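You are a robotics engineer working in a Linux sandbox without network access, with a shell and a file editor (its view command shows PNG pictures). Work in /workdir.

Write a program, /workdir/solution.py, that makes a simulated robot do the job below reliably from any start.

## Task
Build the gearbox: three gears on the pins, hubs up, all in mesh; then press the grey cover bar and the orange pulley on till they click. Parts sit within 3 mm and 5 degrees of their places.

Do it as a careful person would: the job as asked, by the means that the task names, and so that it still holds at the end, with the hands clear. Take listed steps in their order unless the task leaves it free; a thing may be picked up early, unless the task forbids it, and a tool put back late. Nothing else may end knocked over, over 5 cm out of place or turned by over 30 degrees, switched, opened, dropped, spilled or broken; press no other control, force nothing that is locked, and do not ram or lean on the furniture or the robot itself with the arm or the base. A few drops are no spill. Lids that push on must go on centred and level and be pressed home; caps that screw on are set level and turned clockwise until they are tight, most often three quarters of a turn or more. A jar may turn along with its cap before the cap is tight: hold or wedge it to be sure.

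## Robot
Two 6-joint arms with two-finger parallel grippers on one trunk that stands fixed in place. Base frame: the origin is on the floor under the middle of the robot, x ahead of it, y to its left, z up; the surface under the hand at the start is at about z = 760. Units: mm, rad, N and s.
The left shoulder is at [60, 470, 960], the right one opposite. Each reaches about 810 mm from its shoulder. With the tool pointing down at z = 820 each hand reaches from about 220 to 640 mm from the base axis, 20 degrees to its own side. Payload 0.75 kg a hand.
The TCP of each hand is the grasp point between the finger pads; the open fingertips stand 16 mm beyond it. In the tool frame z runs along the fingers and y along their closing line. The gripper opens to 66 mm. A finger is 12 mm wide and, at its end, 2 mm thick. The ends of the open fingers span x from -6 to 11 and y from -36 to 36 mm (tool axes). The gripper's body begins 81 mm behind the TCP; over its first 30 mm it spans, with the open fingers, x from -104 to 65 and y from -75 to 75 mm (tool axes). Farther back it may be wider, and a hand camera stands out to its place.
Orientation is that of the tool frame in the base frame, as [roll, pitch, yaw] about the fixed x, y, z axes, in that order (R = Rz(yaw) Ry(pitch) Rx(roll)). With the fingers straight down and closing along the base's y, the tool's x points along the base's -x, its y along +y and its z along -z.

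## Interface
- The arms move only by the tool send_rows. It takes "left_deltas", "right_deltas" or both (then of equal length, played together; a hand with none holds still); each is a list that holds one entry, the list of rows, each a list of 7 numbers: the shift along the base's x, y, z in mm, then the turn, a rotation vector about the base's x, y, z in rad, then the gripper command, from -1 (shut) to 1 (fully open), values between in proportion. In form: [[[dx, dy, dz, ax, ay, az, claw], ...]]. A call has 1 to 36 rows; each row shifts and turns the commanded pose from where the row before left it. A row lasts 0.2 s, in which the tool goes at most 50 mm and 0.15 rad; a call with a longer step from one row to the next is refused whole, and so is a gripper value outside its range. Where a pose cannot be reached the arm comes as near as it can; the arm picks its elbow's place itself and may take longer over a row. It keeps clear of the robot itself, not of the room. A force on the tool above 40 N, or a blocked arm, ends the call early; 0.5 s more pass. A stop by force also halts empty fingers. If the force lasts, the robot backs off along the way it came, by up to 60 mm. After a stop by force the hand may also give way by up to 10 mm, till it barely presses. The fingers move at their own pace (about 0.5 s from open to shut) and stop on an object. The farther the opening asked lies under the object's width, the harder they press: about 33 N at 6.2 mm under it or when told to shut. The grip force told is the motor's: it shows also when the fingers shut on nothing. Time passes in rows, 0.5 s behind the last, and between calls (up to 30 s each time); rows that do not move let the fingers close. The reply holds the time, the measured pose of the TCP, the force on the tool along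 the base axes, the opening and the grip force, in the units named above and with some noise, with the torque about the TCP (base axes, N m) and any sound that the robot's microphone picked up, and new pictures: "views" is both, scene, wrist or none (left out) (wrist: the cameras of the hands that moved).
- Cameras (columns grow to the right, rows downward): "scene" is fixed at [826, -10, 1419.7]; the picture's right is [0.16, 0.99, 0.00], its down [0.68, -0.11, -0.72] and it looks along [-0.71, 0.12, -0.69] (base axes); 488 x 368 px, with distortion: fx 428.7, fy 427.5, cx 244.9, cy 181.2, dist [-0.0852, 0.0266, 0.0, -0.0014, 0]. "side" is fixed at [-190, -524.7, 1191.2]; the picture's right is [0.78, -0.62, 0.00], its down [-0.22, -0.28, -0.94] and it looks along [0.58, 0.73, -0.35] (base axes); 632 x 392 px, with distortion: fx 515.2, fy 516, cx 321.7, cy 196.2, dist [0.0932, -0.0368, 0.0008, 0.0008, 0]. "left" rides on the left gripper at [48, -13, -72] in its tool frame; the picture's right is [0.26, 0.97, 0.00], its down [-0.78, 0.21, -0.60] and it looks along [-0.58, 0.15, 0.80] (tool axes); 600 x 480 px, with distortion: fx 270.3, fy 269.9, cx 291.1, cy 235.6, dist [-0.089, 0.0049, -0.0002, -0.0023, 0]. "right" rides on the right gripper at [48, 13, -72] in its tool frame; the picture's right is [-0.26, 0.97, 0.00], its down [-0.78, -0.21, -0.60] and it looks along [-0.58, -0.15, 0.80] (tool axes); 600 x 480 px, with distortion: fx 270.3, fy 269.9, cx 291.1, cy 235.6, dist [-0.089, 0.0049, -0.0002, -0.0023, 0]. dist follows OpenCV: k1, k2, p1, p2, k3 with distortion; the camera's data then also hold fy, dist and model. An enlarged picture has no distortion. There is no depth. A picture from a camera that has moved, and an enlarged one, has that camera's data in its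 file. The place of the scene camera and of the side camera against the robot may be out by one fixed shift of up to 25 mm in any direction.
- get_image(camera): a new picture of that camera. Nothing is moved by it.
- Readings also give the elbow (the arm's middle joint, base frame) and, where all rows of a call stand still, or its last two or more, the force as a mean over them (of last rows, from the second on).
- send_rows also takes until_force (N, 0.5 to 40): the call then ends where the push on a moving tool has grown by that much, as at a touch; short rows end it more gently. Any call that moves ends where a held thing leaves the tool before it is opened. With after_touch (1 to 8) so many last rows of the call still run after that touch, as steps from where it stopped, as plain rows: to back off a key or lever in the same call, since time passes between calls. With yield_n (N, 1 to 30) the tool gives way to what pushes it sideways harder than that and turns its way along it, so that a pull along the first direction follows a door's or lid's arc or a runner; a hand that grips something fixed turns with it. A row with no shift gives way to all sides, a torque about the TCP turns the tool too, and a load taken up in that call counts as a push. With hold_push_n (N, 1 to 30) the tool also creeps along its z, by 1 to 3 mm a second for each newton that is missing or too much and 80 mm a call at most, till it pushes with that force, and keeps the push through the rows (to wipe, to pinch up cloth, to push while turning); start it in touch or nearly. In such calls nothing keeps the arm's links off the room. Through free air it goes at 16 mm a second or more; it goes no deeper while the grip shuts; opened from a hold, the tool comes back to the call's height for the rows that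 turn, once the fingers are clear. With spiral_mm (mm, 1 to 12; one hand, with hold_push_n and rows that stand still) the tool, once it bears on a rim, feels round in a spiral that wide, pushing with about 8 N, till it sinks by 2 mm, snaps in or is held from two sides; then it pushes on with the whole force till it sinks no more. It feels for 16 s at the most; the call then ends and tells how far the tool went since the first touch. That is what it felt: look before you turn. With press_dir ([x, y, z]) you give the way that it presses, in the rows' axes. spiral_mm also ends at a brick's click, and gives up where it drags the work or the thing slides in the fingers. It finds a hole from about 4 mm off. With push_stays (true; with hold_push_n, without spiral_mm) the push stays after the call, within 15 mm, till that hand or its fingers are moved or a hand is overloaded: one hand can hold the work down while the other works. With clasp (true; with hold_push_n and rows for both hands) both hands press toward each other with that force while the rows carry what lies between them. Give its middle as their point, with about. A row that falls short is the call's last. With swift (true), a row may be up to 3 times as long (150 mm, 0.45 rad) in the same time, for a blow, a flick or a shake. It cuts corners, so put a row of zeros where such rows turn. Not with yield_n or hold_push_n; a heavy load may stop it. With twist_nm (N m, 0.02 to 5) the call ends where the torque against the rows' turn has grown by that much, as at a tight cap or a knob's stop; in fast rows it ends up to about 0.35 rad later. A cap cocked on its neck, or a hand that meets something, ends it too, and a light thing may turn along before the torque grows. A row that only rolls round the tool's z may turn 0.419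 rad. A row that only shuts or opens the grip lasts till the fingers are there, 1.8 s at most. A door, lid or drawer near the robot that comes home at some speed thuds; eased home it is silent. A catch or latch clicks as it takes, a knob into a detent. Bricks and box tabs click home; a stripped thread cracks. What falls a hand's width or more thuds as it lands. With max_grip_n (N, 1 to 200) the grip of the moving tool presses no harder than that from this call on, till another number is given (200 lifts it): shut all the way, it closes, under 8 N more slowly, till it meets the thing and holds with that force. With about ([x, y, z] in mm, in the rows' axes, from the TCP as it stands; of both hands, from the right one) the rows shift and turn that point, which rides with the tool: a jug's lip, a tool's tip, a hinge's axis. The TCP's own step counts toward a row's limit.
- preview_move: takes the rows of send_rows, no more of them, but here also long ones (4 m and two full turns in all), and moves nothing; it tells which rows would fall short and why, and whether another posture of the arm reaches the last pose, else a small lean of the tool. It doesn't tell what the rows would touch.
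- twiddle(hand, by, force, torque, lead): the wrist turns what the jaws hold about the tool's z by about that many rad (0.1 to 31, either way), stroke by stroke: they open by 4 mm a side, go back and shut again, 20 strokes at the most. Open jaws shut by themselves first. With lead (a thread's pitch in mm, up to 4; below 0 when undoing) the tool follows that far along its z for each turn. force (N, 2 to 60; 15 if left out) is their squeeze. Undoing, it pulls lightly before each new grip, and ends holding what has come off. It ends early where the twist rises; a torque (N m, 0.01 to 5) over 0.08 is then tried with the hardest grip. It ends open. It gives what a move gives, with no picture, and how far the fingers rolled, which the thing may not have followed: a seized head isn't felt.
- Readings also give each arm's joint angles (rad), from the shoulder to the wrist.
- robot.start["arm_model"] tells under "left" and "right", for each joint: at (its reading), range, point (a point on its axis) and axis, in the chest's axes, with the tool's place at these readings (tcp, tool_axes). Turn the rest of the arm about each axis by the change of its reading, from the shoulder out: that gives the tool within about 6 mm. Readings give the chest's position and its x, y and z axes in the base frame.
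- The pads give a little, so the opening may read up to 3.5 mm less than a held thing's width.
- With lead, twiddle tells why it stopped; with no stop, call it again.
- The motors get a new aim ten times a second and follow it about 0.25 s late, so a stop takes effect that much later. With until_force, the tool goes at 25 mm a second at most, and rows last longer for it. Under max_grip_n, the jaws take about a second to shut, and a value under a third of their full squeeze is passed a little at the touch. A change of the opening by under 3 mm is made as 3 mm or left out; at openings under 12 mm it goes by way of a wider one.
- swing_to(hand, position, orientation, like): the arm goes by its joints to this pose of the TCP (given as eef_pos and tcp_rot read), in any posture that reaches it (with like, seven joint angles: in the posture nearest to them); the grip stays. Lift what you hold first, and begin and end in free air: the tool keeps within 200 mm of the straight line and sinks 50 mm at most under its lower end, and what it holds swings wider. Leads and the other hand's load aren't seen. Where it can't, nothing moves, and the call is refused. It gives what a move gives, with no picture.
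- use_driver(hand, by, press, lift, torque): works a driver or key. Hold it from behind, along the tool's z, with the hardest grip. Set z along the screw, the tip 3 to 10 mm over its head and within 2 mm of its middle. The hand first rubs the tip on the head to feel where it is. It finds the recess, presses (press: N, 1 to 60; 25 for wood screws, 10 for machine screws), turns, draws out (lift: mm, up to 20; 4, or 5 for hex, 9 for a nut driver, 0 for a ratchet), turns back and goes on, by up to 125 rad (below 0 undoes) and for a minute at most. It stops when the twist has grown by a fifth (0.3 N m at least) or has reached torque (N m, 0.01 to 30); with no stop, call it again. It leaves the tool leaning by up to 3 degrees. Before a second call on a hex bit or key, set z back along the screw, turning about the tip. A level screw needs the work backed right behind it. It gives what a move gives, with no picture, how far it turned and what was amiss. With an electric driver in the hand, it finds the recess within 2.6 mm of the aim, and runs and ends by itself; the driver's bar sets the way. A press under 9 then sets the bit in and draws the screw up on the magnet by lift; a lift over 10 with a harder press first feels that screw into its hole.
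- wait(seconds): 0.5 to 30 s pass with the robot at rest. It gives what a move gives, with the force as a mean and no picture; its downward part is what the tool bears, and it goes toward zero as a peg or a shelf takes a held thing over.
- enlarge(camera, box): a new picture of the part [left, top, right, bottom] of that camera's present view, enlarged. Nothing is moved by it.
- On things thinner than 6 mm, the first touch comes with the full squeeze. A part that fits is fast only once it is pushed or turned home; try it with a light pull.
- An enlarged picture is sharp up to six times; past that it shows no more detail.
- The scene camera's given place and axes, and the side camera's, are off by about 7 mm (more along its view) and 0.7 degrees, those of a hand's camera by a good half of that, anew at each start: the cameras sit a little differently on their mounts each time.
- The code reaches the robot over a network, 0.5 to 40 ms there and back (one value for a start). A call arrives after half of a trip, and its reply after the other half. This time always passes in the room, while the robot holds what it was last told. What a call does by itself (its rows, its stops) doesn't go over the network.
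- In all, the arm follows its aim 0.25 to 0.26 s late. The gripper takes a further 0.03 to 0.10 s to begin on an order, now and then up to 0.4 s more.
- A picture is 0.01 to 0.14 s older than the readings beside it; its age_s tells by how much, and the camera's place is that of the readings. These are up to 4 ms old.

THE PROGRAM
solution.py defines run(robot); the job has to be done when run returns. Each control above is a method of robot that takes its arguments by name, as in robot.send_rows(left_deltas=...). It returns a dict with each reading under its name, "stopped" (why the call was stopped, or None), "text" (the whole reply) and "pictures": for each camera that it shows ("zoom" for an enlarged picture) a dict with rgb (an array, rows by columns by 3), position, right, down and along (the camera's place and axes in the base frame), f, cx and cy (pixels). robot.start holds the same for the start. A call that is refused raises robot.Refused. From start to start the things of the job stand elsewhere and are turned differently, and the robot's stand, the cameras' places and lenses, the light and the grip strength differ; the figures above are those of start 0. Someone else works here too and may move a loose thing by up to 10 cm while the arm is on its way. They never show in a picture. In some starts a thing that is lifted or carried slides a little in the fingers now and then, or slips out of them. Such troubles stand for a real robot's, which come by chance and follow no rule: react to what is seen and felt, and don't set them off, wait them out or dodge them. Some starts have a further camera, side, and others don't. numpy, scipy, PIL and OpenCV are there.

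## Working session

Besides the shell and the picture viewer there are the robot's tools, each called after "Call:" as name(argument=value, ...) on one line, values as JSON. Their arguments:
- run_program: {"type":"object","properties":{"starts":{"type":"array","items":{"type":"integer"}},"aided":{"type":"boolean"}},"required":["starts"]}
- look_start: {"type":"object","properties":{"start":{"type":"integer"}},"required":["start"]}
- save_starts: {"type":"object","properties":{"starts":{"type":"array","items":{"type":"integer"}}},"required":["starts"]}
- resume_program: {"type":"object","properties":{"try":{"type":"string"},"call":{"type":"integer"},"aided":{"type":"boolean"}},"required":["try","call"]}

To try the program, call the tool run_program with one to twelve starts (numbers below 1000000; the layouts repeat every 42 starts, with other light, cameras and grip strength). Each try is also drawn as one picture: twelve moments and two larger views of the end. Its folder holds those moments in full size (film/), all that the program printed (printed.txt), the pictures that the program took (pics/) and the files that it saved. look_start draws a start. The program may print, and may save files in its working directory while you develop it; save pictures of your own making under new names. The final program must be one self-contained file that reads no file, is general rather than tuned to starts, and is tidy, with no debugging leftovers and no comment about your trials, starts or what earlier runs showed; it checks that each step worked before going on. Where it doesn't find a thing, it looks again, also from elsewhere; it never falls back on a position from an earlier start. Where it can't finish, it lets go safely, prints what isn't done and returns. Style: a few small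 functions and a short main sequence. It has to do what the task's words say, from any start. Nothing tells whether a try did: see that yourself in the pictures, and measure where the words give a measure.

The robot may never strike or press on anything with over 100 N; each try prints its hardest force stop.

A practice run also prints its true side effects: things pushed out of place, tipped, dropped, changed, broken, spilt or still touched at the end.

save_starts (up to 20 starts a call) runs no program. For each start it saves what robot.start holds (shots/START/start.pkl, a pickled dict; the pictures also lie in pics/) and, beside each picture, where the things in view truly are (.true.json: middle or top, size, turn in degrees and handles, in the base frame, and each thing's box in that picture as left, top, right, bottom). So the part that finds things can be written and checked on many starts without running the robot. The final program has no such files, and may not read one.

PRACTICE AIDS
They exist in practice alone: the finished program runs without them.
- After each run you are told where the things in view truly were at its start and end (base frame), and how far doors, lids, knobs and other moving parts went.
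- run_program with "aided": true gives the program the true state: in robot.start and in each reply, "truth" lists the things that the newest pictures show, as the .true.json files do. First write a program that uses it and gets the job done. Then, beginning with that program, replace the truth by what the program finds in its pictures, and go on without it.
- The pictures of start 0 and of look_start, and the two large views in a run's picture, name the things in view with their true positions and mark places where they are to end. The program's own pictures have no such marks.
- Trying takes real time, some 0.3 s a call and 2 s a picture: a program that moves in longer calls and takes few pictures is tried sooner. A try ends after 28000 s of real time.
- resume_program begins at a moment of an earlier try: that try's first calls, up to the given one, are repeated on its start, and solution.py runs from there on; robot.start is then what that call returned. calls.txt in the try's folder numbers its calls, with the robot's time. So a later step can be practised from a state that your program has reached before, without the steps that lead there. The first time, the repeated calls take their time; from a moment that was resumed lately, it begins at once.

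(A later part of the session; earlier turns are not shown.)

```bash
cd /workdir; cat dev/vis0.py; cat dev/cal_base.py; cat dev/an3.py; cat dev/col.py; cat dev/reach.py
```

```text
import numpy as np, cv2, json
from scipy.ndimage import map_coordinates
from kin import *
UP=np.array([0,0,1.])
def unit(v): return v/np.linalg.norm(v,axis=-1,keepdims=True)
def apply(T,P): return np.asarray(P,float)@T[:3,:3].T+T[:3,3]
inv=np.linalg.inv
def loadpic(f):
    c=json.load(open(f.replace('.png','.json')));c['rgb']=cv2.imread(f)[:,:,::-1];return c
class View:
    def __init__(s,pic):
        s.f=np.array([pic['f'],pic.get('fy',pic['f'])]);s.c=np.array([pic['cx'],pic['cy']])
        s.rgb=np.ascontiguousarray(pic['rgb'])
        if 'dist' in pic:
            K=np.array([[s.f[0],0,s.c[0]],[0,s.f[1],s.c[1]],[0,0,1]]);s.rgb=cv2.undistort(s.rgb,K,np.array(pic['dist'],float))
        s.T=pose(Rot.from_matrix(np.array([pic['right'],pic['down'],pic['along']]).T).as_matrix(),pic['position'])
        s.img=cv2.GaussianBlur(s.rgb.astype(np.float32),(0,0),.7)
        s.size=np.array(s.rgb.shape[1::-1])
    def px(s,P): return P[...,:2]/np.maximum(P[...,2:],1)*s.f+s.c
    def at(s,uv):
        m=uv.reshape(uv.shape[0],-1,2).astype(np.float32)
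        return cv2.remap(s.img,m[...,0],m[...,1],cv2.INTER_LINEAR,borderMode=cv2.BORDER_REPLICATE).reshape(uv.shape[:-1]+(3,))
ANY,LIGHT,DARK,BRASS=np.zeros(3),np.ones(3)/3,-np.ones(3)/3,np.array([.6,.3,-.9])
def E(P,D,N,cue): return np.hstack(np.broadcast_arrays(np.atleast_2d(P),D,N,cue))
def ring(x,z,r,cue,n=None,y=0):
    a=np.linspace(0,2*np.pi,n or max(12,int(r*5)),endpoint=False);N=np.c_[np.cos(a),np.sin(a),0*a]
    return E([x,y,z]+r*N,np.cross(UP,N),N,cue)
def line(A,B,N,cue,gap=1.2):
    A,B=np.array(A,float),np.array(B,float);n=max(2,int(np.linalg.norm(B-A)/gap))
    return E(A+(np.arange(n)[:,None]+.5)/n*(B-A),unit(B-A),np.array(N,float),cue)
def flanks(eye,A,B,r,cue,keep=None,gap=1.2):
    A,B=np.array(A,float),np.array(B,float);d=unit(B-A);v=eye-A;v=v-d*(v@d);L=np.linalg.norm(v);out=[np.zeros((0,12))]
    if L>r:
      for sg in (1,-1):
        N=v/L*r/L+sg*np.cross(d,v/L)*np.sqrt(1-(r/L)**2)
        if keep is None or min(N@np.array(k) for k in keep)>0: out.append(line(A+r*N,B+r*N,N,cue,gap))
    return np.vstack(out)
def teeth(x,z,n,r0,r1,w0,w1,ph,cue):
    t=np.array([.25,.5,.75]);r=r0+t*(r1-r0);w=(w0+t*(w1-w0))/2;d=(r1-r0)+.5j*(w1-w0);d/=abs(d);h=np.exp(1j*np.pi/n)
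    P=np.r_[r+1j*w,r-1j*w,r1,r0*h];N=np.r_[[1j*d]*3,[np.conj(1j*d)]*3,1,h]
    k=np.exp(1j*(ph+2*np.pi*np.arange(n)/n))[:,None];P=(P*k).ravel();N=(N*k).ravel();o=0*P.real
    return E(np.c_[P.real+x,P.imag,o+z],np.c_[-N.imag,N.real,o],np.c_[N.real,N.imag,o],cue)
def hidden(eye,P,cyls,boxes=()):
    h=np.zeros(len(P),bool);d=P-eye
    for x,r,z0,z1 in cyls:
        o=eye[:2]-[x,0];a=(d[:,:2]**2).sum(1)+1e-9;b=d[:,:2]@o;q=b*b-a*(o@o-(r-.06)**2);sq=np.sqrt(np.maximum(q,0))
        tz=np.sort(np.c_[(z0+.06-eye[2])/d[:,2],(z1-.06-eye[2])/d[:,2]],1)
        h|=(q>0)&(np.maximum(np.maximum((-b-sq)/a,tz[:,0]),0)<np.minimum(np.minimum((-b+sq)/a,tz[:,1]),1))
    return h
def match(view,T,Ed,reach):
    P=apply(T,Ed[:,:3]);uv=view.px(P)
    t=unit(view.px(P+.1*Ed[:,3:6]@T[:3,:3].T)-uv+1e-9);n=np.c_[t[:,1],-t[:,0]]
    n*=np.where(((view.px(P+.1*Ed[:,6:9]@T[:3,:3].T)-uv)*n).sum(1)<0,-1,1)[:,None]
    k=int(np.ceil(reach*view.f[0]/np.median(P[:,2])))+2
    s=np.arange(-k-1,k+2.)
    prof=view.at(uv[:,None,None]+s[None,:,None,None]*n[:,None,None]+np.array([-1,0,1.])[:,None]*t[:,None,None]).mean(2)
    g=(prof[:,:-2]-prof[:,2:])/(prof.mean((1,2),keepdims=True)+60)
    cue=Ed[:,9:];resp=np.where(cue.any(1)[:,None],(g*cue[:,None]).sum(2),np.linalg.norm(g,axis=2)/1.7)
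    i=np.argmax(resp[:,1:-1]*(1-.5*(s[2:-2]/k)**2),1)+1;r=np.arange(len(i))
    a,b,c=resp[r,i-1],resp[r,i],resp[r,i+1]
    off=s[1:-1][i]+np.clip(.5*(a-c)/np.minimum(a-2*b+c,-1e-6),-.5,.5)
    ins=(uv>3).all(1)&(uv<view.size-4).all(1)&(P[:,2]>10)
    w=np.clip((b-.025)/.08,0,1)*(b>=a)*(b>=c)*ins
    return uv+off[:,None]*n,n,w
def draw(view,T,Ed,f,w=None,sc=2):
    im=cv2.resize(view.rgb[:,:,::-1],None,fx=sc,fy=sc,interpolation=cv2.INTER_CUBIC)
    for i,p in enumerate(view.px(apply(T,Ed[:,:3]))):
        if np.abs(p).max()<3000:cv2.circle(im,tuple(int(x) for x in ((p+.5)*sc-.5)*16),16,(0,255,0) if w is None or w[i]>.3 else (255,0,255),-1,cv2.LINE_AA,4)
    if f:cv2.imwrite(f,im)
    return im
from scipy.optimize import least_squares
def calib(model,g,free,views,Ts,reaches,extra=None):
    """joint fit of shape parameters and poses; model(g,eye)->(edges,visible)"""
    Ts=[T.copy() for T in Ts];g=dict(g)
    for reach,fr in reaches:
        fr=free if fr else []
        M=[]
        for v,T in zip(views,Ts):
            eye=inv(T)[:3,3];Ed,vis=model(g,eye);uv,n,w=match(v,T,Ed,reach);M.append((eye,uv,n,w*vis))
        def un(x):
            gg=dict(g);gg.update({k:g[k]+d for k,d in zip(fr,x)})
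            return gg,[T@pose(rv(e[:3]/50),e[3:]) for T,e in zip(Ts,x[len(fr):].reshape(-1,6))]
        def res(x):
            gg,TT=un(x);r=[]
            for v,T,(eye,uv,n,w) in zip(views,TT,M):
                Ed,_=model(gg,eye,g);P=apply(T,Ed[:,:3]);r.append(((v.px(P)-uv)*n).sum(1)*w*np.clip(P[:,2],30,2000)/v.f[0])
            return np.concatenate(r+[x*.01])
        s=least_squares(res,np.zeros(len(fr)+6*len(views)),loss='cauchy',f_scale=max(reach/5,.04),max_nfev=6,diff_step=None,x_scale=1)
        g,Ts=un(s.x)
    r=s.fun[np.abs(s.fun)>1e-6];print('median res',np.median(np.abs(r)).round(3))
    return g,Ts,M
import sys;sys.path.insert(0,'dev')
from vis0 import *
import glob,pickle
g=dict(L=83,W=35,fil=2.5,H=29.6,sx=77,sy=28.7,sz=29.93,sr=2.3,x1=-28.84,x2=.71,x3=34.63,xp=-53.44,zt=62.9,rt=1.1,rp=2.,zp=37.5,c1=31.1,c2=38.4,c3=45.8,rc=4.1,rc2=4.6,xA=-73,xB=73,rP=5,rQ=3,zs=56,ph=0,r0=5,r1=7,w0=1.8,w1=.7,dx=0)
def model(g,eye,g0=None):
    g0=g0 or g
    G=type('G',(),g);L=[];cyl=[]
    def fl(A,B,r,cue,n):
        e=flanks(eye,A,B,r,cue,gap=np.linalg.norm(np.subtract(A,B))/(n+.5));return e
    for sx in(1,-1):
        for sy in(1,-1): L.append(ring(sx*G.sx+G.dx,G.sz,G.sr,LIGHT,16,sy*G.sy))
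    for x,c in((G.x1,G.c1),(G.x2,G.c2),(G.x3,G.c3)):
        L+=[ring(x,G.zt,G.rt,LIGHT,10),fl([x,0,c+1],[x,0,G.zt-3],G.rp,ANY,12),fl([x,0,G.H+.3],[x,0,c-.7],G.rc2,BRASS,8)]
        e=ring(x,G.H,G.rc2,BRASS,24);e2=ring(x,c-.5,G.rc2,BRASS,24)
        e[(e[:,6:9]*(eye-e[:,:3])).sum(1)<0,9:]*=1e-3;e2[(e2[:,6:9]*(eye-e2[:,:3])).sum(1)>0,9:]*=1e-3
        L+=[e,e2];cyl+=[(x,G.rp,c,G.zt-1),(x,G.rc2,G.H,c-.5)]
    for x in(G.xA,G.xB):
        L+=[fl([x,0,G.H+1],[x,0,G.zs-1.5],G.rP,ANY,16),fl([x,0,G.zs+1],[x,0,65],G.rQ,ANY,8)];cyl+=[(x,G.rP,G.H,G.zs),(x,G.rQ,G.zs,67)]
    L.append(teeth(G.xp,G.zp,12,G.r0,G.r1,G.w0,G.w1,G.ph,BRASS)) if 0 else L.append(ring(G.xp,G.zp+.7,1,-BRASS,10))
    cyl+=[(G.xp,7,G.H,G.zp)]
    a,b,z=G.L-G.fil,G.W-G.fil,G.H-G.fil
    ok=[np.ones(sum(map(len,L)),bool)]
    for A,B,k in [([-a,b,z],[a,b,z],[0,1,0]),([-a,-b,z],[a,-b,z],[0,-1,0]),([a,-b,z],[a,b,z],[1,0,0]),([-a,-b,z],[-a,b,z],[-1,0,0])]:
        e=fl(A,B,G.fil,DARK,40 if k[1] else 20);L.append(e);ok.append((e[:,6:9]@k>0)&(e[:,8]>0))
    for sx in(1,-1):
        for sy in(1,-1):
            e=fl([sx*a,sy*b,6],[sx*a,sy*b,z],G.fil,DARK,10);L.append(e);ok.append((e[:,6]*sx>0)&(e[:,7]*sy>0))
    Ed=np.vstack(L)
    return Ed,np.concatenate(ok)&~hidden(eye,Ed[:,:3],cyl)&((np.abs(Ed[:,9:]).sum(1)>.01)|(np.abs(Ed[:,9:]).sum(1)==0))
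if __name__=='__main__':
  corr={0:[-0.6,1.4,3.4,-6.1,-8.1,-3.9],1:[-0.7,0.9,3.1,-4.4,-5.4,-4.],2:[-0.6,0.5,3.,-6.1,-3.2,-4.],3:[-0.4,-0.4,-0.4,-5.6,-13.3,-11.8],4:[-0.4,0.1,-0.3,25.8,8.6,-3.3]}
  grp={'010':0,'015':1,'019':2,'001':3,'002':3,'003':3,'004':4,'005':4,'006':4}
  V=[];Ts=[]
  for n,k in grp.items():
    v=View(loadpic(f'runs/005_start0/pics/{n}_zoom.png'));e=np.array(corr[k])
    V.append(v);Ts.append(inv(v.T)@pose(rv(np.radians(e[:3]))@rv([0,0,np.radians(-108)]),np.array([349,6,760])+e[3:]))
  free=[k for k in g if k not in 'L ph r0 r1 w0 w1 zs zt'.split()]
  g,Ts,M=calib(model,g,free,V,Ts,[(1.5,0),(1.5,1),(.8,1),(.5,1),(.3,1)])
  print({k:round(float(v),2) for k,v in g.items()})
  ims=[]
  for v,T,m in zip(V,Ts,M):
    Ed,vis=model(g,m[0]);ims.append(cv2.resize(draw(v,T,Ed[vis],None,m[3][vis]),(960,760)))
  cv2.imwrite('v/a.png',np.vstack([np.hstack([ims[0],ims[4]]),np.hstack([ims[6],ims[8]])]))
import sys;sys.path.insert(0,'dev')
from vis0 import *
import cal_base,pickle
np.set_printoptions(suppress=True,linewidth=200,precision=2)
g=dict(cal_base.g);g.update(L=83,W=35,fil=3,H=30,sx=75,sy=28,sz=30.45,sr=2.2,x1=-28,x2=1,x3=34,xp=-52,zt=63.2,rt=1.2,zp=38,c1=32.3,c2=39,c3=46,rc2=4.85,xA=-71,xB=72,rQ=2.95)
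def fit(v,T,reaches):
    for reach in reaches:
        Ed,ok=cal_base.model(g,inv(T)[:3,3]);Ed=Ed[ok];uv,n,w=match(v,T,Ed,reach)
        m=np.c_[n,-(n*(uv-v.c)/v.f).sum(1)];m=unit(m)
        for i in range(4):
            P=apply(T,Ed[:,:3]);c=P.mean(0);r=(m*P).sum(1);ww=w/(1+(r/max(reach/4,.06))**2)
            J=np.c_[np.cross(P-c,m)/50,m];d=-np.linalg.solve(J.T@(J*ww[:,None])+.01*np.eye(6),J.T@(ww*r))
            R=rv(d[:3]/50);T=pose(R,c+d[3:]-R@c)@T
    return T,((np.abs(r)<.15)&(w>.5)).mean(),Ed,w
L=pickle.load(open('runs/006_start0/log.pkl','rb'));st=pickle.load(open('shots/0/start.pkl','rb'))
for h in('left','right'):print((inv(readT(st,h))@View(st['pictures'][h]).T)[:3,3])
W=pose(rv([0,0,np.radians(-105)]),[343,0,756]);W0=None
for i,e in enumerate(L):
    if 'pic' in e and e['tag'][:4] in('base','ramp'):
        v=View(e['pic']);T,q,Ed,w=fit(v,inv(v.T)@W,[8,6,4,3,2,1,.5,.3,.3] if W0 is None else [3,2,1,.5,.3,.3]);W=v.T@T
        if W0 is None:W0=W;draw(v,T,Ed,'v/a.png',w)
        Tr=readT(L[i-1]['o'],'right')
        print(e['tag'],round(q,2),apply(W,[-28,0,63]),np.degrees(logr(W[:3,:3]@rv([0,0,np.radians(108)]))),(inv(Tr)@v.T)[:3,3])
import sys;sys.path.insert(0,'dev')
from vis0 import *
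import pickle
np.set_printoptions(suppress=True,linewidth=220,precision=2)
def feat(c):
    l=np.log(np.asarray(c,float)+15);return np.stack([l.mean(-1),l[...,0]-l[...,1],l[...,1]-l[...,2]],-1)
S={}
for s in range(40):
    st=pickle.load(open(f'shots/{s}/start.pkl','rb'))
    for cam,p in st['pictures'].items():
        v=View(p);X,Y=np.meshgrid(np.arange(240,540,4.),np.arange(-330,330,4.));P=apply(inv(v.T),np.stack([X,Y,0*X+760],-1));uv=v.px(P)
        ok=(uv>0).all(-1)&(uv<v.size-1).all(-1);c=v.at(uv)[ok];f=feat(c);w=(f[:,1]>.03)&(f[:,2]>0)&(f[:,0]>np.percentile(f[:,0],90)-.7);tb=np.median(f[w],0)
        S.setdefault('table',[]).append(tb);S.setdefault('tablespread',[]).append(f[w].std(0))
        for t in json.load(open(f'shots/{s}/pics/000_{cam}.true.json'))['things']:
            if t['name'] in('gearbox base','white gear','red gear','blue gear','cover bar','pulley'):
                l,tp,r,b=t['box']
                if l<2 or tp<2 or r>v.size[0]-2 or b>v.size[1]-2:continue
                cx,cy,hw,hh=(l+r)/2,(tp+b)/2,(r-l)*.25,(b-tp)*.25
                if t['name']=='cover bar':hw=hh=1.2
                if t['name']=='gearbox base':cy+=hh*.4
                c=np.median(p['rgb'][int(cy-hh):int(cy+hh)+1,int(cx-hw):int(cx+hw)+1].reshape(-1,3),0)
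                if t['name']!='gearbox base' and feat(c)[0]-tb[0]<-.8 and abs(feat(c)[1])<.2:continue
                S.setdefault(t['name'],[]).append(feat(c)-tb)
for k,v in S.items():
    v=np.array(v);print(k,len(v),*[np.percentile(v[:,i],[2,10,50,90,98]) for i in range(3)])
import json,glob,numpy as np
def truth(s):
    T={}
    for f in glob.glob(f'shots/{s}/pics/*.true.json'):
        for t in json.load(open(f))['things']:T[t['name']]=t
    return T
def need(p,sg,lim=578,dirn=None):
    S=np.array([60,470*sg,960]);d=(p-S)[:2];d=d/np.linalg.norm(d)
    if dirn is not None:d=dirn*np.sign(dirn@d)
    for l in range(0,61):
        a=np.radians(l);w=p+216*np.r_[-d*np.sin(a),np.cos(a)]
        if np.linalg.norm(w-S)<lim:return l
    return 99
if __name__=='__main__':
  for s in range(40):
    T=truth(s);b=np.array(T['gearbox base']['centre']);a=np.radians(T['gearbox base']['yaw']);u=np.array([np.cos(a),np.sin(a),0]);out=[]
    for n,x,z in[('white gear',-28,75),('red gear',1,75),('blue gear',34,78),('cover bar',0,75),('pulley',34,88)]:
        p=b*[1,1,0]+u*x+[0,0,760+z];c=np.array(T[n]['centre'])+[0,0,5]
        dn=u[:2] if n=='cover bar' else None
        out.append(n[0]+' '+' '.join(f"{'L' if sg>0 else 'R'}{need(c,sg):2d}/{need(p,sg,dirn=dn):2d}" for sg in(1,-1)))
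    print(f'{s:2d}',' | '.join(out), 'dyaw',int((T['cover bar']['yaw']-T['gearbox base']['yaw']+180)%360-180))
```

View /workdir/start0/pics/000_scene.png

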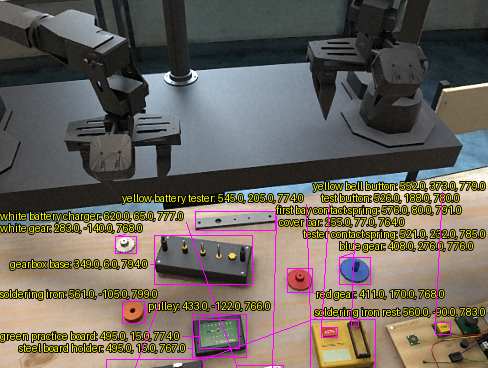

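```bash
cd /workdir; cat dev/cal_gear.py; cat dev/cal_rest.py; cat dev/cal_fing.py; ls runs/005_start0/pics runs/004_start0/pics; sed -i "s/if t\['name'\] in(/if 'box' in t and t['name'] in(/" dev/col.py; python3 dev/col.py
```

```text
import sys;sys.path.insert(0,'dev')
from vis0 import *
R4='runs/004_start0/pics/%s_zoom.png'
def init(f,uv,h,n,dz):
    v=View(loadpic(f));d=v.T[:3,:3]@np.r_[(uv-v.c)/v.f,1];P=v.T[:3,3]+d*(760+dz+h-v.T[2,3])/d[2]
    T=inv(v.T)@pose(np.eye(3),P-[0,0,h]);return v,T
def phase(v,T,n,r,z):
    a=np.linspace(0,2*np.pi,720,endpoint=False);I=v.at(v.px(apply(T,np.c_[r*np.cos(a),r*np.sin(a),0*a+z]))).mean(1)
    F=(I*np.exp(1j*n*a)).sum();return np.angle(F)/n,abs(F)/360
def model(g,eye,g0=None):
    G=type('G',(),g);n=G.n
    L=[teeth(0,G.zd,n,n/2-G.ded,n/2+1,G.w0,G.w1,0,ANY)]
    if n<50:
        L+=[teeth(0,16,14,7-G.hd,7+G.ha,G.hw0,G.hw1,G.ph,ANY),ring(0,16,G.rb,DARK,24)];cyl=[(0,8,5,15.9)]
    else:
        L+=[flanks(eye,[0,0,6],[0,0,20],G.r1,ANY),flanks(eye,[0,0,22],[0,0,31],G.r2,ANY),ring(0,33,G.r3,ANY,24),ring(0,G.zs,G.r1,ANY,24)];cyl=[(0,G.r1,5,G.zs),(0,G.r2,G.zs,32)]
    Ed=np.vstack(L);return Ed,~hidden(eye,Ed[:,:3],cyl)
ims=[]
for n,h,it in [(36,16,[(R4%'003',(134,174),-11.8),(R4%'004',(442,94),-3.3),(R4%'005',(208,312),-4)]),(44,16,[(R4%'006',(179,194),-11.8),(R4%'007',(413,106),-3.3)]),(52,33,[(R4%'008',(193,156),-11.8),(R4%'009',(395,68),-3.3)])]:
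    g=dict(n=n,zd=5,ded=1.25,w0=2.,w1=.7,hd=1.25,ha=1,hw0=2,hw1=.7,ph=0,rb=2.3,r1=6,r2=4.5,r3=3.5,zs=21)
    V=[];Ts=[]
    for f,uv,dz in it:
        v,T=init(f,np.array(uv),h,n,dz)
        best=max((phase(v,T@pose(np.eye(3),[x,y,0]),n,n/2,5)[::-1],x,y) for x in np.arange(-1.5,1.6,.3) for y in np.arange(-1.5,1.6,.3))
        T=T@pose(rv([0,0,best[0][1]]),[best[1],best[2],0])
        if n<50:
            ph=phase(v,T,14,7,16)[0]
            # turn by whole teeth so that the hub phase is nearest 0
            k=min(range(n),key=lambda k:abs(np.angle(np.exp(14j*(ph-2*np.pi*k/n)))));print(n,best[1:],np.degrees(np.angle(np.exp(14j*(ph-2*np.pi*k/n)))/14))
            T=T@pose(rv([0,0,2*np.pi*k/n]),[0,0,0])
        V.append(v);Ts.append(T)
    free='zd ded w0 w1 '+('hd ha hw0 hw1 ph rb' if n<50 else 'r1 r2 r3 zs')
    g,Ts,M=calib(model,g,free.split(),V,Ts,[(.6,0),(.6,1),(.6,1),(.4,1),(.3,1),(.25,1)])
    print({k:round(float(g[k]),2) for k in free.split()})
    for v,T,m in list(zip(V,Ts,M))[:2]:
        Ed,vis=model(g,m[0]);ims.append(cv2.resize(draw(v,T,Ed[vis],None,m[3][vis]),(640,500)))
cv2.imwrite('v/a.png',np.vstack([np.hstack(ims[::2]),np.hstack(ims[1::2])]))
import sys;sys.path.insert(0,'dev')
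from vis0 import *
import pickle
R4='runs/004_start0/pics/%s_zoom.png';R5='runs/005_start0/pics/%s_zoom.png'
def onplane(v,uv,z):
    d=v.T[:3,:3]@np.r_[(np.array(uv)-v.c)/v.f,1];return v.T[:3,3]+d*(z-v.T[2,3])/d[2]
def pul(g,eye,g0=None):
    G=type('G',(),g);Ed=np.vstack([ring(0,12,17,ANY),ring(0,12,G.rb,ANY,24),ring(0,0,17,ANY)]);ok=~hidden(eye,Ed[:,:3],[(0,17,0,12)]);return Ed,ok
V=[];Ts=[]
for f,uv,dz in[(R4%'012',(140,177),-11.8),(R4%'013',(459,105),-3.3),(R4%'014',(276,226),-4)]:
    v=View(loadpic(f));V.append(v);Ts.append(inv(v.T)@pose(np.eye(3),onplane(v,uv,772+dz)-[0,0,12]))
g,Ts,M=calib(pul,dict(rb=4.7),['rb'],V,Ts,[(1,1),(.6,1),(.3,1)]);print(g)
def bar(g,eye,g0=None):
    G=type('G',(),g);L=[ring(x,8,r,DARK,24) for x,r in[(G.xa,G.ra),(G.x1,G.r1),(G.x2,G.r1),(G.x3,G.r3),(G.xb,G.ra)]]
    for s in(1,-1):L+=[line([-80,s*G.w,8],[80,s*G.w,8],[0,s,0],ANY,2),line([s*80,-12,8],[s*80,12,8],[s,0,0],ANY,2)]
    Ed=np.vstack(L);return Ed,np.ones(len(Ed),bool)
V=[];Ts=[]
for f,a,b,d,dz in[(R4%'010',(350,179),(94,202),143,-11.8),(R5%'033',(351,81),(149,232),100,-4)]:
    v=View(loadpic(f))
    for it in range(5):
        A,B=onplane(v,a,768+dz),onplane(v,b,768+dz);dz+=(v.T[2,3]-768-dz)*(1-d/np.linalg.norm(B-A))
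    u=unit(B-A);V.append(v);Ts.append(inv(v.T)@pose(rv([0,0,np.arctan2(u[1],u[0])]),B-71.5*u-[0,0,8]))
g=dict(xa=-71.5,x1=-28.5,x2=.5,x3=33.5,xb=71.5,ra=3.25,r1=2.3,r3=6.6,w=12)
g,Ts,M=calib(bar,g,list(g),V,Ts,[(2,0),(1.5,0),(1,1),(.6,1),(.3,1)]);print({k:round(float(v),2) for k,v in g.items()})
# fingers: triangulate by hand-picked corners
L=pickle.load(open('runs/006_start0/log.pkl','rb'))
pts={'left':[(0,(75,231),(74,294),(505,335),(478,385)),(2,(227,267),(215,327),(376,304),(356,357))],'right':[(0,(83,319),(109,367),(486,216),(489,277)),(2,(205,288),(225,340),(345,252),(357,311))]}
for h in pts:
    P=[(L[i-2],e) for i,e in enumerate(L) if e['tag']=='fingerz '+h]
    for k,*c in pts[h]:
        r,e=P[k];v=View(e['pic']);Tt=readT(r['o'],h);C=inv(Tt)@v.T;w=r['o'][h+'_width'];print(h,w,C[:3,3].round(1),C[:3,:3].T.round(4).tolist())
        d=[C[:3,:3]@np.r_[(np.array(x)-v.c)/v.f,1] for x in c]
        for i in(0,1):
            A=np.c_[-d[i],d[i+2]];s=np.linalg.lstsq(A,[0,w,0],rcond=None)[0];print('   ',(C[:3,3]+s[0]*d[i]).round(1),(C[:3,3]+s[1]*d[i+2]).round(1))
import sys;sys.path.insert(0,'dev')
from vis0 import *
import pickle
L=pickle.load(open('runs/006_start0/log.pkl','rb'))
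V=[];Ts=[];W=[]
for h,o in(('left',[7,-3.5,8.6]),('right',[7.2,-.8,13.4])):
    P=[(L[i-2],e) for i,e in enumerate(L) if e['tag']=='fingerz '+h]
    for r,e in P[:4]:
        v=View(e['pic']);V.append(v);Ts.append(inv(v.T)@readT(r['o'],h)@pose(np.eye(3),o));W.append(r['o'][h+'_width'])
def model(g,eye,w):
    G=type('G',(),g);L=[];ok=[]
    for s in(1,-1):
        y=s*(w/2+G.dw);see=s*(eye[1]-y)<0
        t=25
        far=line([-G.a,y,0],[-G.a-G.fa*t,y+s*G.na*t,-t],[-.3,-s,0],DARK,1.55)
        if not see or w<40 and abs(eye[1]-y)<6:far[:,9:]*=1e-4
        far=np.vstack([far,far])[:16] if len(far)<16 else far[:16]
        L+=[far,line([G.a,y+s*G.th,0],[G.a+G.no*t,y+s*(G.th+G.c*t),-t],[0,s,0],DARK,1.5)[:16]]
        e=line([-4.9,y,0],[4.9,y,0],[0,-s,0],DARK,1.2)
        if not see:e[:,9:]*=1e-4
        L.append(e)
    return np.vstack(L)
g=dict(a=5,fa=.25,na=.04,no=.15,c=.35,th=1.2,dw=0);free=list(g)
off=np.zeros((2,3))
for reach in(3,2,2,1,.6,.4,.3):
    M=[]
    for i,(v,T,w) in enumerate(zip(V,Ts,W)):
        T=T@pose(np.eye(3),off[i//4]);eye=inv(T)[:3,3];M.append((eye,)+match(v,T,model(g,eye,w),reach))
    def res(x):
        gg=dict(zip(free,x));r=[]
        for i,(v,T,w,(eye,uv,n,wt)) in enumerate(zip(V,Ts,W,M)):
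            P=apply(T@pose(np.eye(3),x[len(free):].reshape(2,3)[i//4]),model(gg,eye,w)[:,:3]);r.append(((v.px(P)-uv)*n).sum(1)*wt*P[:,2]/v.f[0])
        return np.concatenate(r+[.05*(x-x0),[x[6]*10]])
    x0=np.r_[list(g.values()),off.ravel()];s=least_squares(res,x0,loss='cauchy',f_scale=reach/4);g=dict(zip(free,s.x));off=s.x[len(free):].reshape(2,3)
print({k:round(float(v),3) for k,v in g.items()},off.round(2),np.median(np.abs(s.fun)))
ims=[]
for i in(0,2,4,7):
    T=Ts[i]@pose(np.eye(3),off[i//4]);ims.append(draw(V[i],T,model(g,M[i][0],W[i]),None,M[i][3],1))
cv2.imwrite('v/a.png',np.vstack([np.hstack(ims[:2]),np.hstack(ims[2:])]))
# all starts
R=[]
for s in range(40):
    st=pickle.load(open(f'shots/{s}/start.pkl','rb'));row=[]
    for h in('left','right'):
        v=View(st['pictures'][h]);T0=inv(v.T)@readT(st,h);w=st[h+'_width'];o=np.array([3,0,16.])
        for reach in(10,8,6,4,3,2,1,1):
            T=T0@pose(np.eye(3),o);Ed=model(g,inv(T)[:3,3],w);uv,n,wt=match(v,T,Ed,reach)
            def res(x):
                P=apply(T0@pose(np.eye(3),x),Ed[:,:3]);return ((v.px(P)-uv)*n).sum(1)*wt*P[:,2]/v.f[0]
            r=least_squares(res,o,loss='cauchy',f_scale=reach/4);o=r.x
        row+=list(o)+[((np.abs(r.fun)<.3)&(wt>.5)).mean()]
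    R.append(row)
R=np.array(R);np.set_printoptions(suppress=True,precision=1);print(R[:14]);
for c in(0,4):
    k=R[:,c+3]>.6;print(k.sum(),R[k,c:c+3].mean(0),R[k,c:c+3].std(0),R[k,c:c+3].min(0),R[k,c:c+3].max(0))
runs/004_start0/pics:
000_left.json
000_left.png
000_right.json
000_right.png
000_scene.json
000_scene.png
000_side.json
000_side.png
001_zoom.json
001_zoom.png
002_zoom.json
002_zoom.png
003_zoom.json
003_zoom.png
004_zoom.json
004_zoom.png
005_zoom.json
005_zoom.png
006_zoom.json
006_zoom.png
007_zoom.json
007_zoom.png
008_zoom.json
008_zoom.png
009_zoom.json
009_zoom.png
010_zoom.json
010_zoom.png
011_zoom.json
011_zoom.png
012_zoom.json
012_zoom.png
013_zoom.json
013_zoom.png
014_zoom.json
014_zoom.png

runs/005_start0/pics:
000_left.json
000_left.png
000_right.json
000_right.png
000_scene.json
000_scene.png
000_side.json
000_side.png
001_zoom.json
001_zoom.png
002_zoom.json
002_zoom.png
003_zoom.json
003_zoom.png
004_zoom.json
004_zoom.png
005_zoom.json
005_zoom.png
006_zoom.json
006_zoom.png
007_right.json
007_right.png
009_right.json
009_right.png
010_zoom.json
010_zoom.png
011_right.json
011_right.png
014_right.json
014_right.png
015_zoom.json
015_zoom.png
016_right.json
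016_right.png
018_right.json
018_right.png
019_zoom.json
019_zoom.png
020_right.json
020_right.png
023_right.json
023_right.png
024_zoom.json
024_zoom.png
027_right.json
027_right.png
028_zoom.json
028_zoom.png
032_right.json
032_right.png
033_zoom.json
033_zoom.png
036_right.json
036_right.png
038_zoom.json
038_zoom.png
table 160 [4.93 4.99 5.14 5.29 5.37] [0.07 0.09 0.12 0.16 0.18] [0.08 0.1  0.13 0.17 0.21]
tablespread 160 [0.13 0.14 0.16 0.18 0.2 ] [0.03 0.05 0.07 0.1  0.11] [0.03 0.04 0.06 0.12 0.15]
gearbox base 145 [-1.28 -1.07 -0.87 -0.65 -0.47] [-0.15 -0.13 -0.11 -0.08 -0.04] [-0.18 -0.16 -0.13 -0.09 -0.03]
white gear 137 [-0.33 -0.17  0.1   0.25  0.37] [-0.12 -0.11 -0.09 -0.07 -0.06] [-0.12 -0.1  -0.08 -0.06 -0.05]
red gear 150 [-0.87 -0.78 -0.62 -0.4  -0.25] [0.56 0.65 0.92 1.05 1.09] [-0.11 -0.09 -0.05 -0.01  0.01]
blue gear 137 [-0.68 -0.59 -0.43 -0.3  -0.17] [-0.61 -0.57 -0.46 -0.33 -0.27] [-0.75 -0.73 -0.65 -0.54 -0.47]
cover bar 123 [-0.6  -0.35 -0.01  0.12  0.19] [-0.16 -0.14 -0.13 -0.1  -0.09] [-0.18 -0.17 -0.15 -0.12 -0.11]
pulley 138 [-0.81 -0.63 -0.38 -0.18 -0.07] [0.32 0.4  0.51 0.56 0.6 ] [0.18 0.23 0.48 0.66 0.71]
```

```bash
cd /workdir; cat m.py; python3 m.py v/a.png 3 runs/005_start0/pics/0{09,10,15,19}_*.png shots/0/pics/000_left.png shots/0/pics/000_right.png; cat shots/0/pics/000_scene.true.json | head -c 2500
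```

```text
import sys,cv2,numpy as np
out=sys.argv[1]; cols=int(sys.argv[2]); fs=sys.argv[3:]
ims=[cv2.imread(f) for f in fs]
H=max(i.shape[0] for i in ims);W=max(i.shape[1] for i in ims)
L=[]
for f,i in zip(fs,ims):
    c=np.zeros((H,W,3),np.uint8); c[:i.shape[0],:i.shape[1]]=i
    cv2.putText(c,f.split('/')[-1],(5,15),0,0.5,(0,255,255),1); L.append(c)
while len(L)%cols: L.append(L[0]*0)
cv2.imwrite(out,np.vstack([np.hstack(L[i:i+cols]) for i in range(0,len(L),cols)]))
{"time_s": 0.0, "things": [{"name": "gearbox base", "centre": [349.0, 6.0, 794.0], "size": [166.0, 70.0, 68.0], "yaw": -108.0, "tilt": 0, "foot_top_z": [760.0, 828.0], "box": [154, 235, 252, 284]}, {"name": "white gear", "centre": [283.0, -140.0, 768.0], "size": [35.0, 35.0, 16.0], "yaw": 37.0, "tilt": 0, "foot_top_z": [760.0, 776.0], "box": [115, 236, 136, 253]}, {"name": "red gear", "centre": [411.0, 170.0, 768.0], "size": [43.0, 43.0, 16.0], "yaw": 39.0, "tilt": 0, "foot_top_z": [760.0, 776.0], "box": [287, 268, 312, 292]}, {"name": "blue gear", "centre": [408.0, 276.0, 776.0], "size": [51.0, 51.0, 33.0], "yaw": 179.0, "tilt": 0, "foot_top_z": [760.0, 793.0], "box": [339, 257, 370, 284]}, {"name": "cover bar", "centre": [255.0, 77.0, 764.0], "size": [160.0, 24.0, 8.0], "yaw": -92.0, "tilt": 0, "foot_top_z": [760.0, 768.0], "box": [195, 211, 275, 230]}, {"name": "pulley", "centre": [433.0, -122.0, 766.0], "size": [34.0, 34.0, 12.0], "yaw": 89.0, "tilt": 0, "foot_top_z": [760.0, 772.0], "box": [122, 301, 144, 323]}, {"name": "green practice board", "centre": [495.0, 15.0, 774.0], "size": [60.0, 40.0, 5.0], "yaw": -90.0, "tilt": 0, "foot_top_z": [772.0, 777.0], "box": [199, 319, 239, 348]}, {"name": "steel board holder", "centre": [495.0, 15.0, 767.0], "size": [80.0, 60.0, 15.0], "yaw": -90.0, "tilt": 0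, "foot_top_z": [760.0, 775.0], "box": [192, 314, 246, 357]}, {"name": "soldering iron", "centre": [561.0, -105.0, 799.0], "size": [173.0, 18.0, 18.0], "yaw": -90.0, "tilt": 7, "foot_top_z": [789.0, 809.0], "box": [134, 369, 200, 373]}, {"name": "soldering iron rest", "centre": [560.0, -90.0, 783.0], "size": [150.0, 55.0, 47.0], "yaw": -90.0, "tilt": 0, "foot_top_z": [760.0, 807.0], "box": [106, 359, 203, 373]}, {"name": "tester contact spring", "centre": [521.0, 232.0, 785.0], "moves": "slides", "axis": [-1.0, 0.07, 0.0], "now": -0.0, "shut_open": [0.0, 2.0], "box": [351, 321, 358, 326]}, {"name": "first bay contact spring", "centre": [576.0, 80.0, 791.0], "moves": "slides", "axis": [-1.0, -0.03, 0.0], "now": -0.0, "shut_open": [0.0, 2.0], "box": [266, 368, 272, 373]}, {"name": "test button", "centre": [526.0, 188.0, 780.0], "handles": [[526.0, 188.0, 782.0]], "moves": "slides", "axis": [0.0, 0.0, -1.0], "now": -0.0, "shut_open": [0.0, 2.0], "box": [321, 327, 337, 337]}, {"name": "yellow battery tester", "centre": [545.0, 205.0, 774.0], "size": [85.0, 75.0, 29.0], "yaw": -94.0, "tilt": 0, "foot_top_z": [760.0, 789.0], "box": [310, 319, 375, 371]}, {"name": 
```

```bash
cd /workdir; P=runs/005_start0/pics; python3 m.py v/a.png 3 $P/009_right.png $P/010_zoom.png $P/015_zoom.png $P/019_zoom.png $P/032_right.png $P/028_zoom.png
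```

```text
(no output)
```

View /workdir/v/a.png

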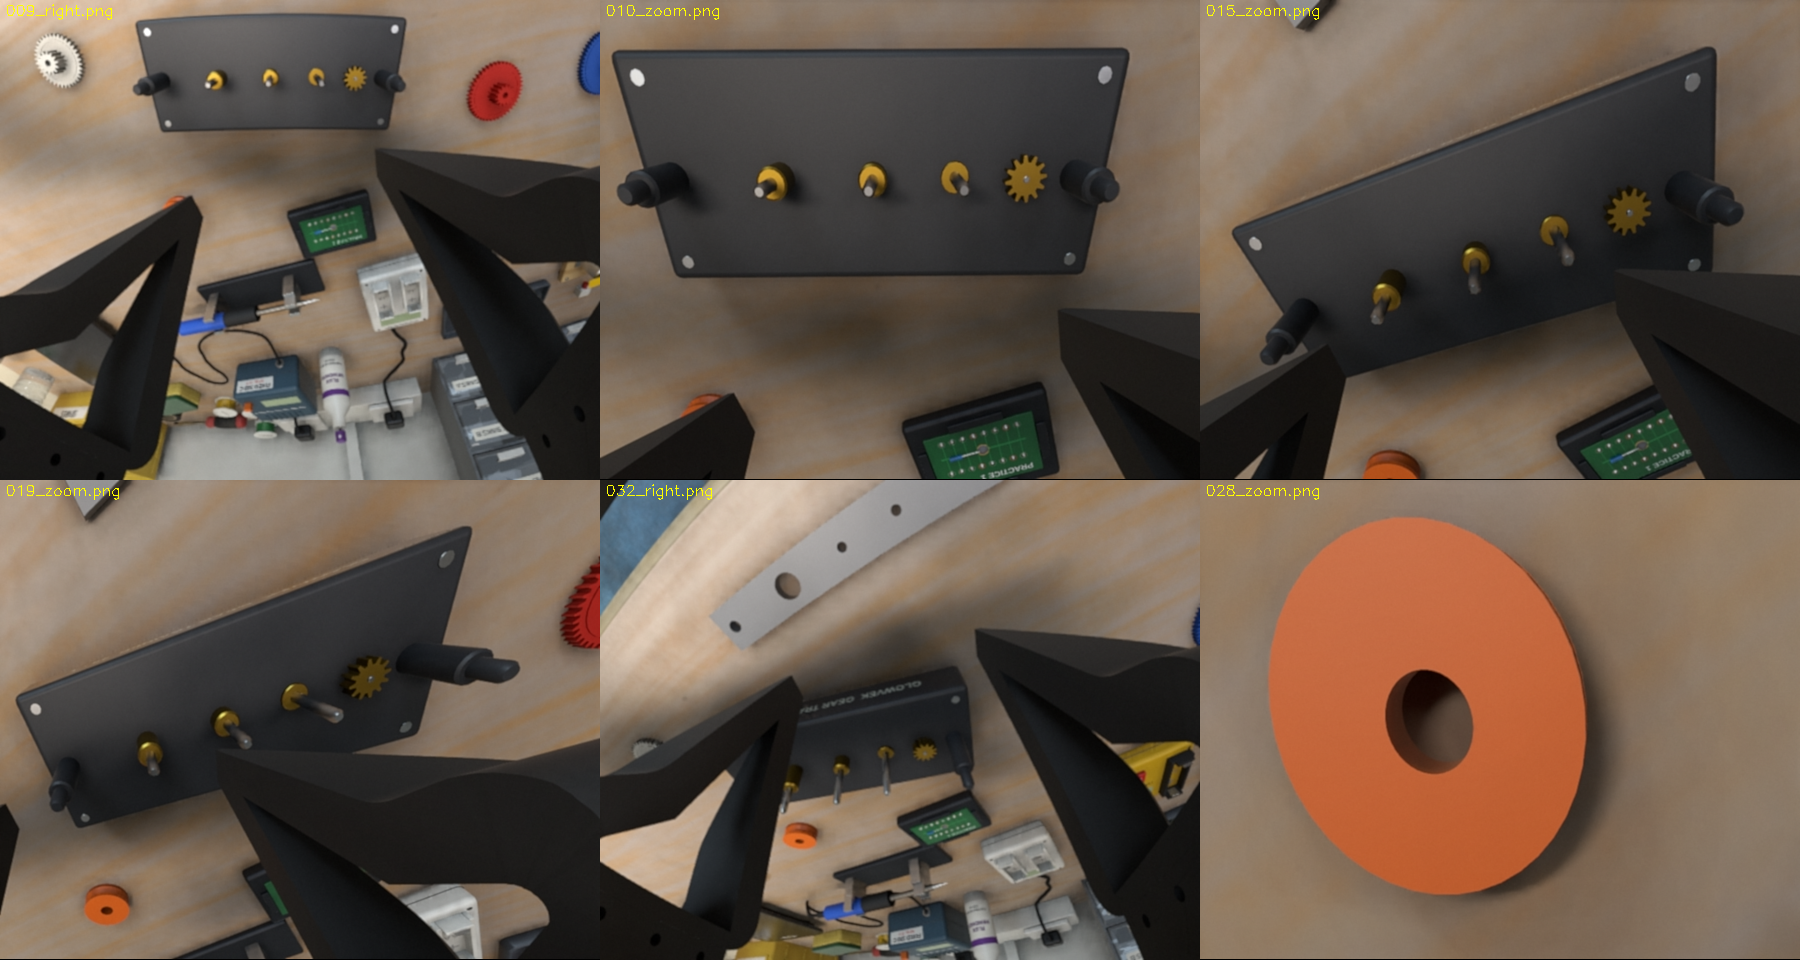

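```bash
cd /workdir; cat solution.py | tail -45; python3 - <<'E'
import pickle,numpy as np
for s in (0,5):
  st=pickle.load(open(f'shots/{s}/start.pkl','rb'))
  print(st.keys())
  for h in('left','right'):
    m=st['arm_model'][h]
    for k in m: print(h,k,m[k])
E
```

```text
        q=q.copy()
        for i in range(60):
            T,J=s.fk(q,True)
            e=np.r_[G[:3,3]-T[:3,3],200*logr(G[:3,:3]@T[:3,:3].T)];J[3:]*=200
            if np.abs(e).max()<1e-3:break
            d=np.linalg.solve(J.T@J+4*np.eye(6),J.T@e);q+=d/max(1,np.abs(d).max()/.3)
        return q
def readT(o,h): return pose(Rot.from_euler('xyz',o[h+'_tcp_rot']).as_matrix(),o[h+'_eef_pos'])
LOG=[]
class Arm:
    def __init__(s,robot,h):
        s.r=robot;s.h=h;s.k=Kin(robot.start,h);s.upd(robot.start,'start');s.C=s.T.copy();s.g=1
    def upd(s,o,tag=''):
        s.o=o;s.T=readT(o,s.h);s.q=np.array(o[s.h+'_joint angles'])[J6]
        LOG.append(dict(tag=tag,h=s.h,C=getattr(s,'C',s.T).copy(),o={k:v for k,v in o.items() if k!='pictures'}))
    def go(s,G,g=None,step=30,still=0,tag='',**k):
        if g is not None:s.g=g
        d=G[:3,3]-s.C[:3,3];w=logr(G[:3,:3]@s.C[:3,:3].T)
        n=int(max(np.linalg.norm(d)/step,np.linalg.norm(w)/0.12))+1
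        o=s.r.send_rows(**{s.h+'_deltas':[[list(d/n)+list(w/n)+[s.g]]*n+[[0]*6+[s.g]]*still]},**k)
        s.C=G.copy();s.upd(o,tag)
        if o['stopped'] or 'out of reach' in o['text']:print(tag,o['stopped'],o['text'][-300:])
        return o
def zoom(robot,cam,box,tag=''):
    o=robot.enlarge(camera=cam,box=box);LOG.append(dict(tag=tag,pic=o['pictures']['zoom'],o={k:v for k,v in o.items() if k!='pictures'}));return o['pictures']['zoom']
def save(): pickle.dump(LOG,open('log.pkl','wb'))
def path(A,Gs,tag,**k):
    C=A.C;rows=[]
    for G in Gs:
        rows.append(list(G[:3,3]-C[:3,3])+list(logr(G[:3,:3]@C[:3,:3].T))+[-1]);C=G
    o=A.r.send_rows(right_deltas=[rows],**k);A.C=C;A.upd(o,tag)
def up(T,z):
    G=T.copy();G[2,3]+=z;return G
def run(robot):
    h='right';A=Arm(robot,h);rng=np.random.default_rng(0)
    P0=pose(toolR(0.8,0.3),[420,-60,880])
    A.go(P0,g=-1,tag='hold')
    for name,H,n,side in(('fast',20,2,1),('mid',20,6,1),('slow',20,20,1),('noside',20,6,0),('short',10,4,1)):
        for t in range(8):
            P=P0.copy();P[:2,3]+=rng.normal(0,1,2)
            q=A.k.ik(up(P,H),A.q);S=A.k.fk(q+side*np.array([.025,0,0,.03,0,.04]))
            path(A,[up(P,H/2),up(P,H),S,S,up(P,H),up(P,H)]+[up(P,H*(1-(i+1)/n)) for i in range(n)],name)
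            if name=='mid':
                for i in range(3):path(A,[up(A.C,-2)],f'on{i}')
    save()
dict_keys(['stopped', 'text', 't', 'left_eef_pos', 'left_tcp_rot', 'left_contact_force', 'left_torque', 'left_width', 'left_gripper_force', 'left_joint angles', 'left_elbow', 'right_eef_pos', 'right_tcp_rot', 'right_contact_force', 'right_torque', 'right_width', 'right_gripper_force', 'right_joint angles', 'right_elbow', 'chest position', 'chest axes', 'pictures', 'arm_model'])
left at [0.68522, 0.03648, 0.0, 1.50011, -0.00175, 1.6249, 0.6826]
left range [[-3.05433, 3.05433], [-1.81514, 1.22173], [0.0, 0.0], [0.03491, 3.10669], [-3.05433, 3.05433], [-1.8326, 2.19911], [-3.05433, 3.05433]]
left point [[60.0, 470.0, -48.0], [60.0, 470.0, 0.0], [60.0, 470.0, 0.0], [114.6, 425.4, 297.6], [269.3, 298.9, 304.5], [346.7, 235.7, 307.9], [345.2, 237.1, 203.2]]
left axis [[0.0, 0.0, -1.0], [0.6328, 0.7743, 0.0], [0.0, 0.0, 0.0], [0.6328, 0.7743, 0.0], [-0.7739, 0.6324, -0.0343], [0.6327, 0.7744, 0.0018], [0.0143, -0.0139, 0.9998]]
left slides [False, False, False, False, False, False, False]
left tcp [343.9, 238.5, 108.2]
left tool_axes [[-0.9999, 0.0015, 0.0135], [0.0017, 0.9999, 0.0139], [-0.0135, 0.0139, -0.9998]]
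right at [0.93724, 0.43406, 0.0, 1.23465, 0.00175, 1.49627, 0.92799]
right range [[-3.05433, 3.05433], [-1.81514, 1.22173], [0.0, 0.0], [0.03491, 3.10669], [-3.05433, 3.05433], [-1.8326, 2.19911], [-3.05433, 3.05433]]
right point [[60.0, -470.0, -48.1], [60.0, -470.0, 0.0], [60.0, -470.0, 0.0], [166.7, -324.8, 247.1], [284.5, -164.3, 227.5], [343.4, -84.1, 217.8], [341.8, -86.0, 113.0]]
right axis [[0.0, 0.0, 1.0], [-0.806, 0.592, 0.0], [0.0, 0.0, 0.0], [-0.806, 0.592, 0.0], [0.5891, 0.8021, -0.0979], [-0.8059, 0.5921, 0.0018], [-0.0154, -0.0179, -0.9997]]
right slides [False, False, False, False, False, False, False]
right tcp [340.4, -87.7, 18.1]
right tool_axes [[-0.9999, -0.0083, 0.0148], [-0.0086, 0.9998, -0.0178], [-0.0146, -0.0179, -0.9997]]
dict_keys(['stopped', 'text', 't', 'left_eef_pos', 'left_tcp_rot', 'left_contact_force', 'left_torque', 'left_width', 'left_gripper_force', 'left_joint angles', 'left_elbow', 'right_eef_pos', 'right_tcp_rot', 'right_contact_force', 'right_torque', 'right_width', 'right_gripper_force', 'right_joint angles', 'right_elbow', 'chest position', 'chest axes', 'pictures', 'arm_model'])
left at [0.71977, 0.17994, 0.0, 1.48911, 0.00017, 1.49453, 0.71768]
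left range [[-3.05433, 3.05433], [-1.81514, 1.22173], [0.0, 0.0], [0.03491, 3.10669], [-3.05433, 3.05433], [-1.8326, 2.19911], [-3.05433, 3.05433]]
left point [[60.0, 470.0, -48.0], [60.0, 470.0, 0.0], [60.0, 470.0, 0.0], [144.4, 396.0, 284.5], [294.1, 264.8, 264.9], [368.9, 199.2, 255.1], [367.2, 200.7, 150.4]]
left axis [[0.0, 0.0, -1.0], [0.6592, 0.7519, 0.0], [0.0, 0.0, 0.0], [0.6592, 0.7519, 0.0], [-0.7483, 0.6561, 0.0981], [0.6592, 0.7519, -0.0002], [0.0166, -0.0144, 0.9998]]
left slides [False, False, False, False, False, False, False]
left tcp [365.7, 202.0, 55.4]
left tool_axes [[-0.9999, 0.0013, 0.0159], [0.0015, 0.9999, 0.0143], [-0.0158, 0.0144, -0.9998]]
right at [0.92502, 0.37629, 0.0, 1.21475, 0.00105, 1.57481, 0.91857]
right range [[-3.05433, 3.05433], [-1.81514, 1.22173], [0.0, 0.0], [0.03491, 3.10669], [-3.05433, 3.05433], [-1.8326, 2.19911], [-3.05433, 3.05433]]
right point [[60.0, -470.0, -48.1], [60.0, -470.0, 0.0], [60.0, -470.0, 0.0], [159.7, -337.7, 257.1], [280.0, -178.0, 253.1], [340.2, -98.2, 251.1], [338.6, -100.1, 146.4]]
right axis [[0.0, 0.0, 1.0], [-0.7987, 0.6018, 0.0], [0.0, 0.0, 0.0], [-0.7987, 0.6018, 0.0], [0.6017, 0.7985, -0.0201], [-0.7987, 0.6018, 0.001], [-0.0153, -0.0187, -0.9997]]
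right slides [False, False, False, False, False, False, False]
right tcp [337.2, -101.9, 51.4]
right tool_axes [[-0.9999, -0.0055, 0.0146], [-0.0058, 0.9998, -0.0186], [-0.0145, -0.0187, -0.9997]]
```

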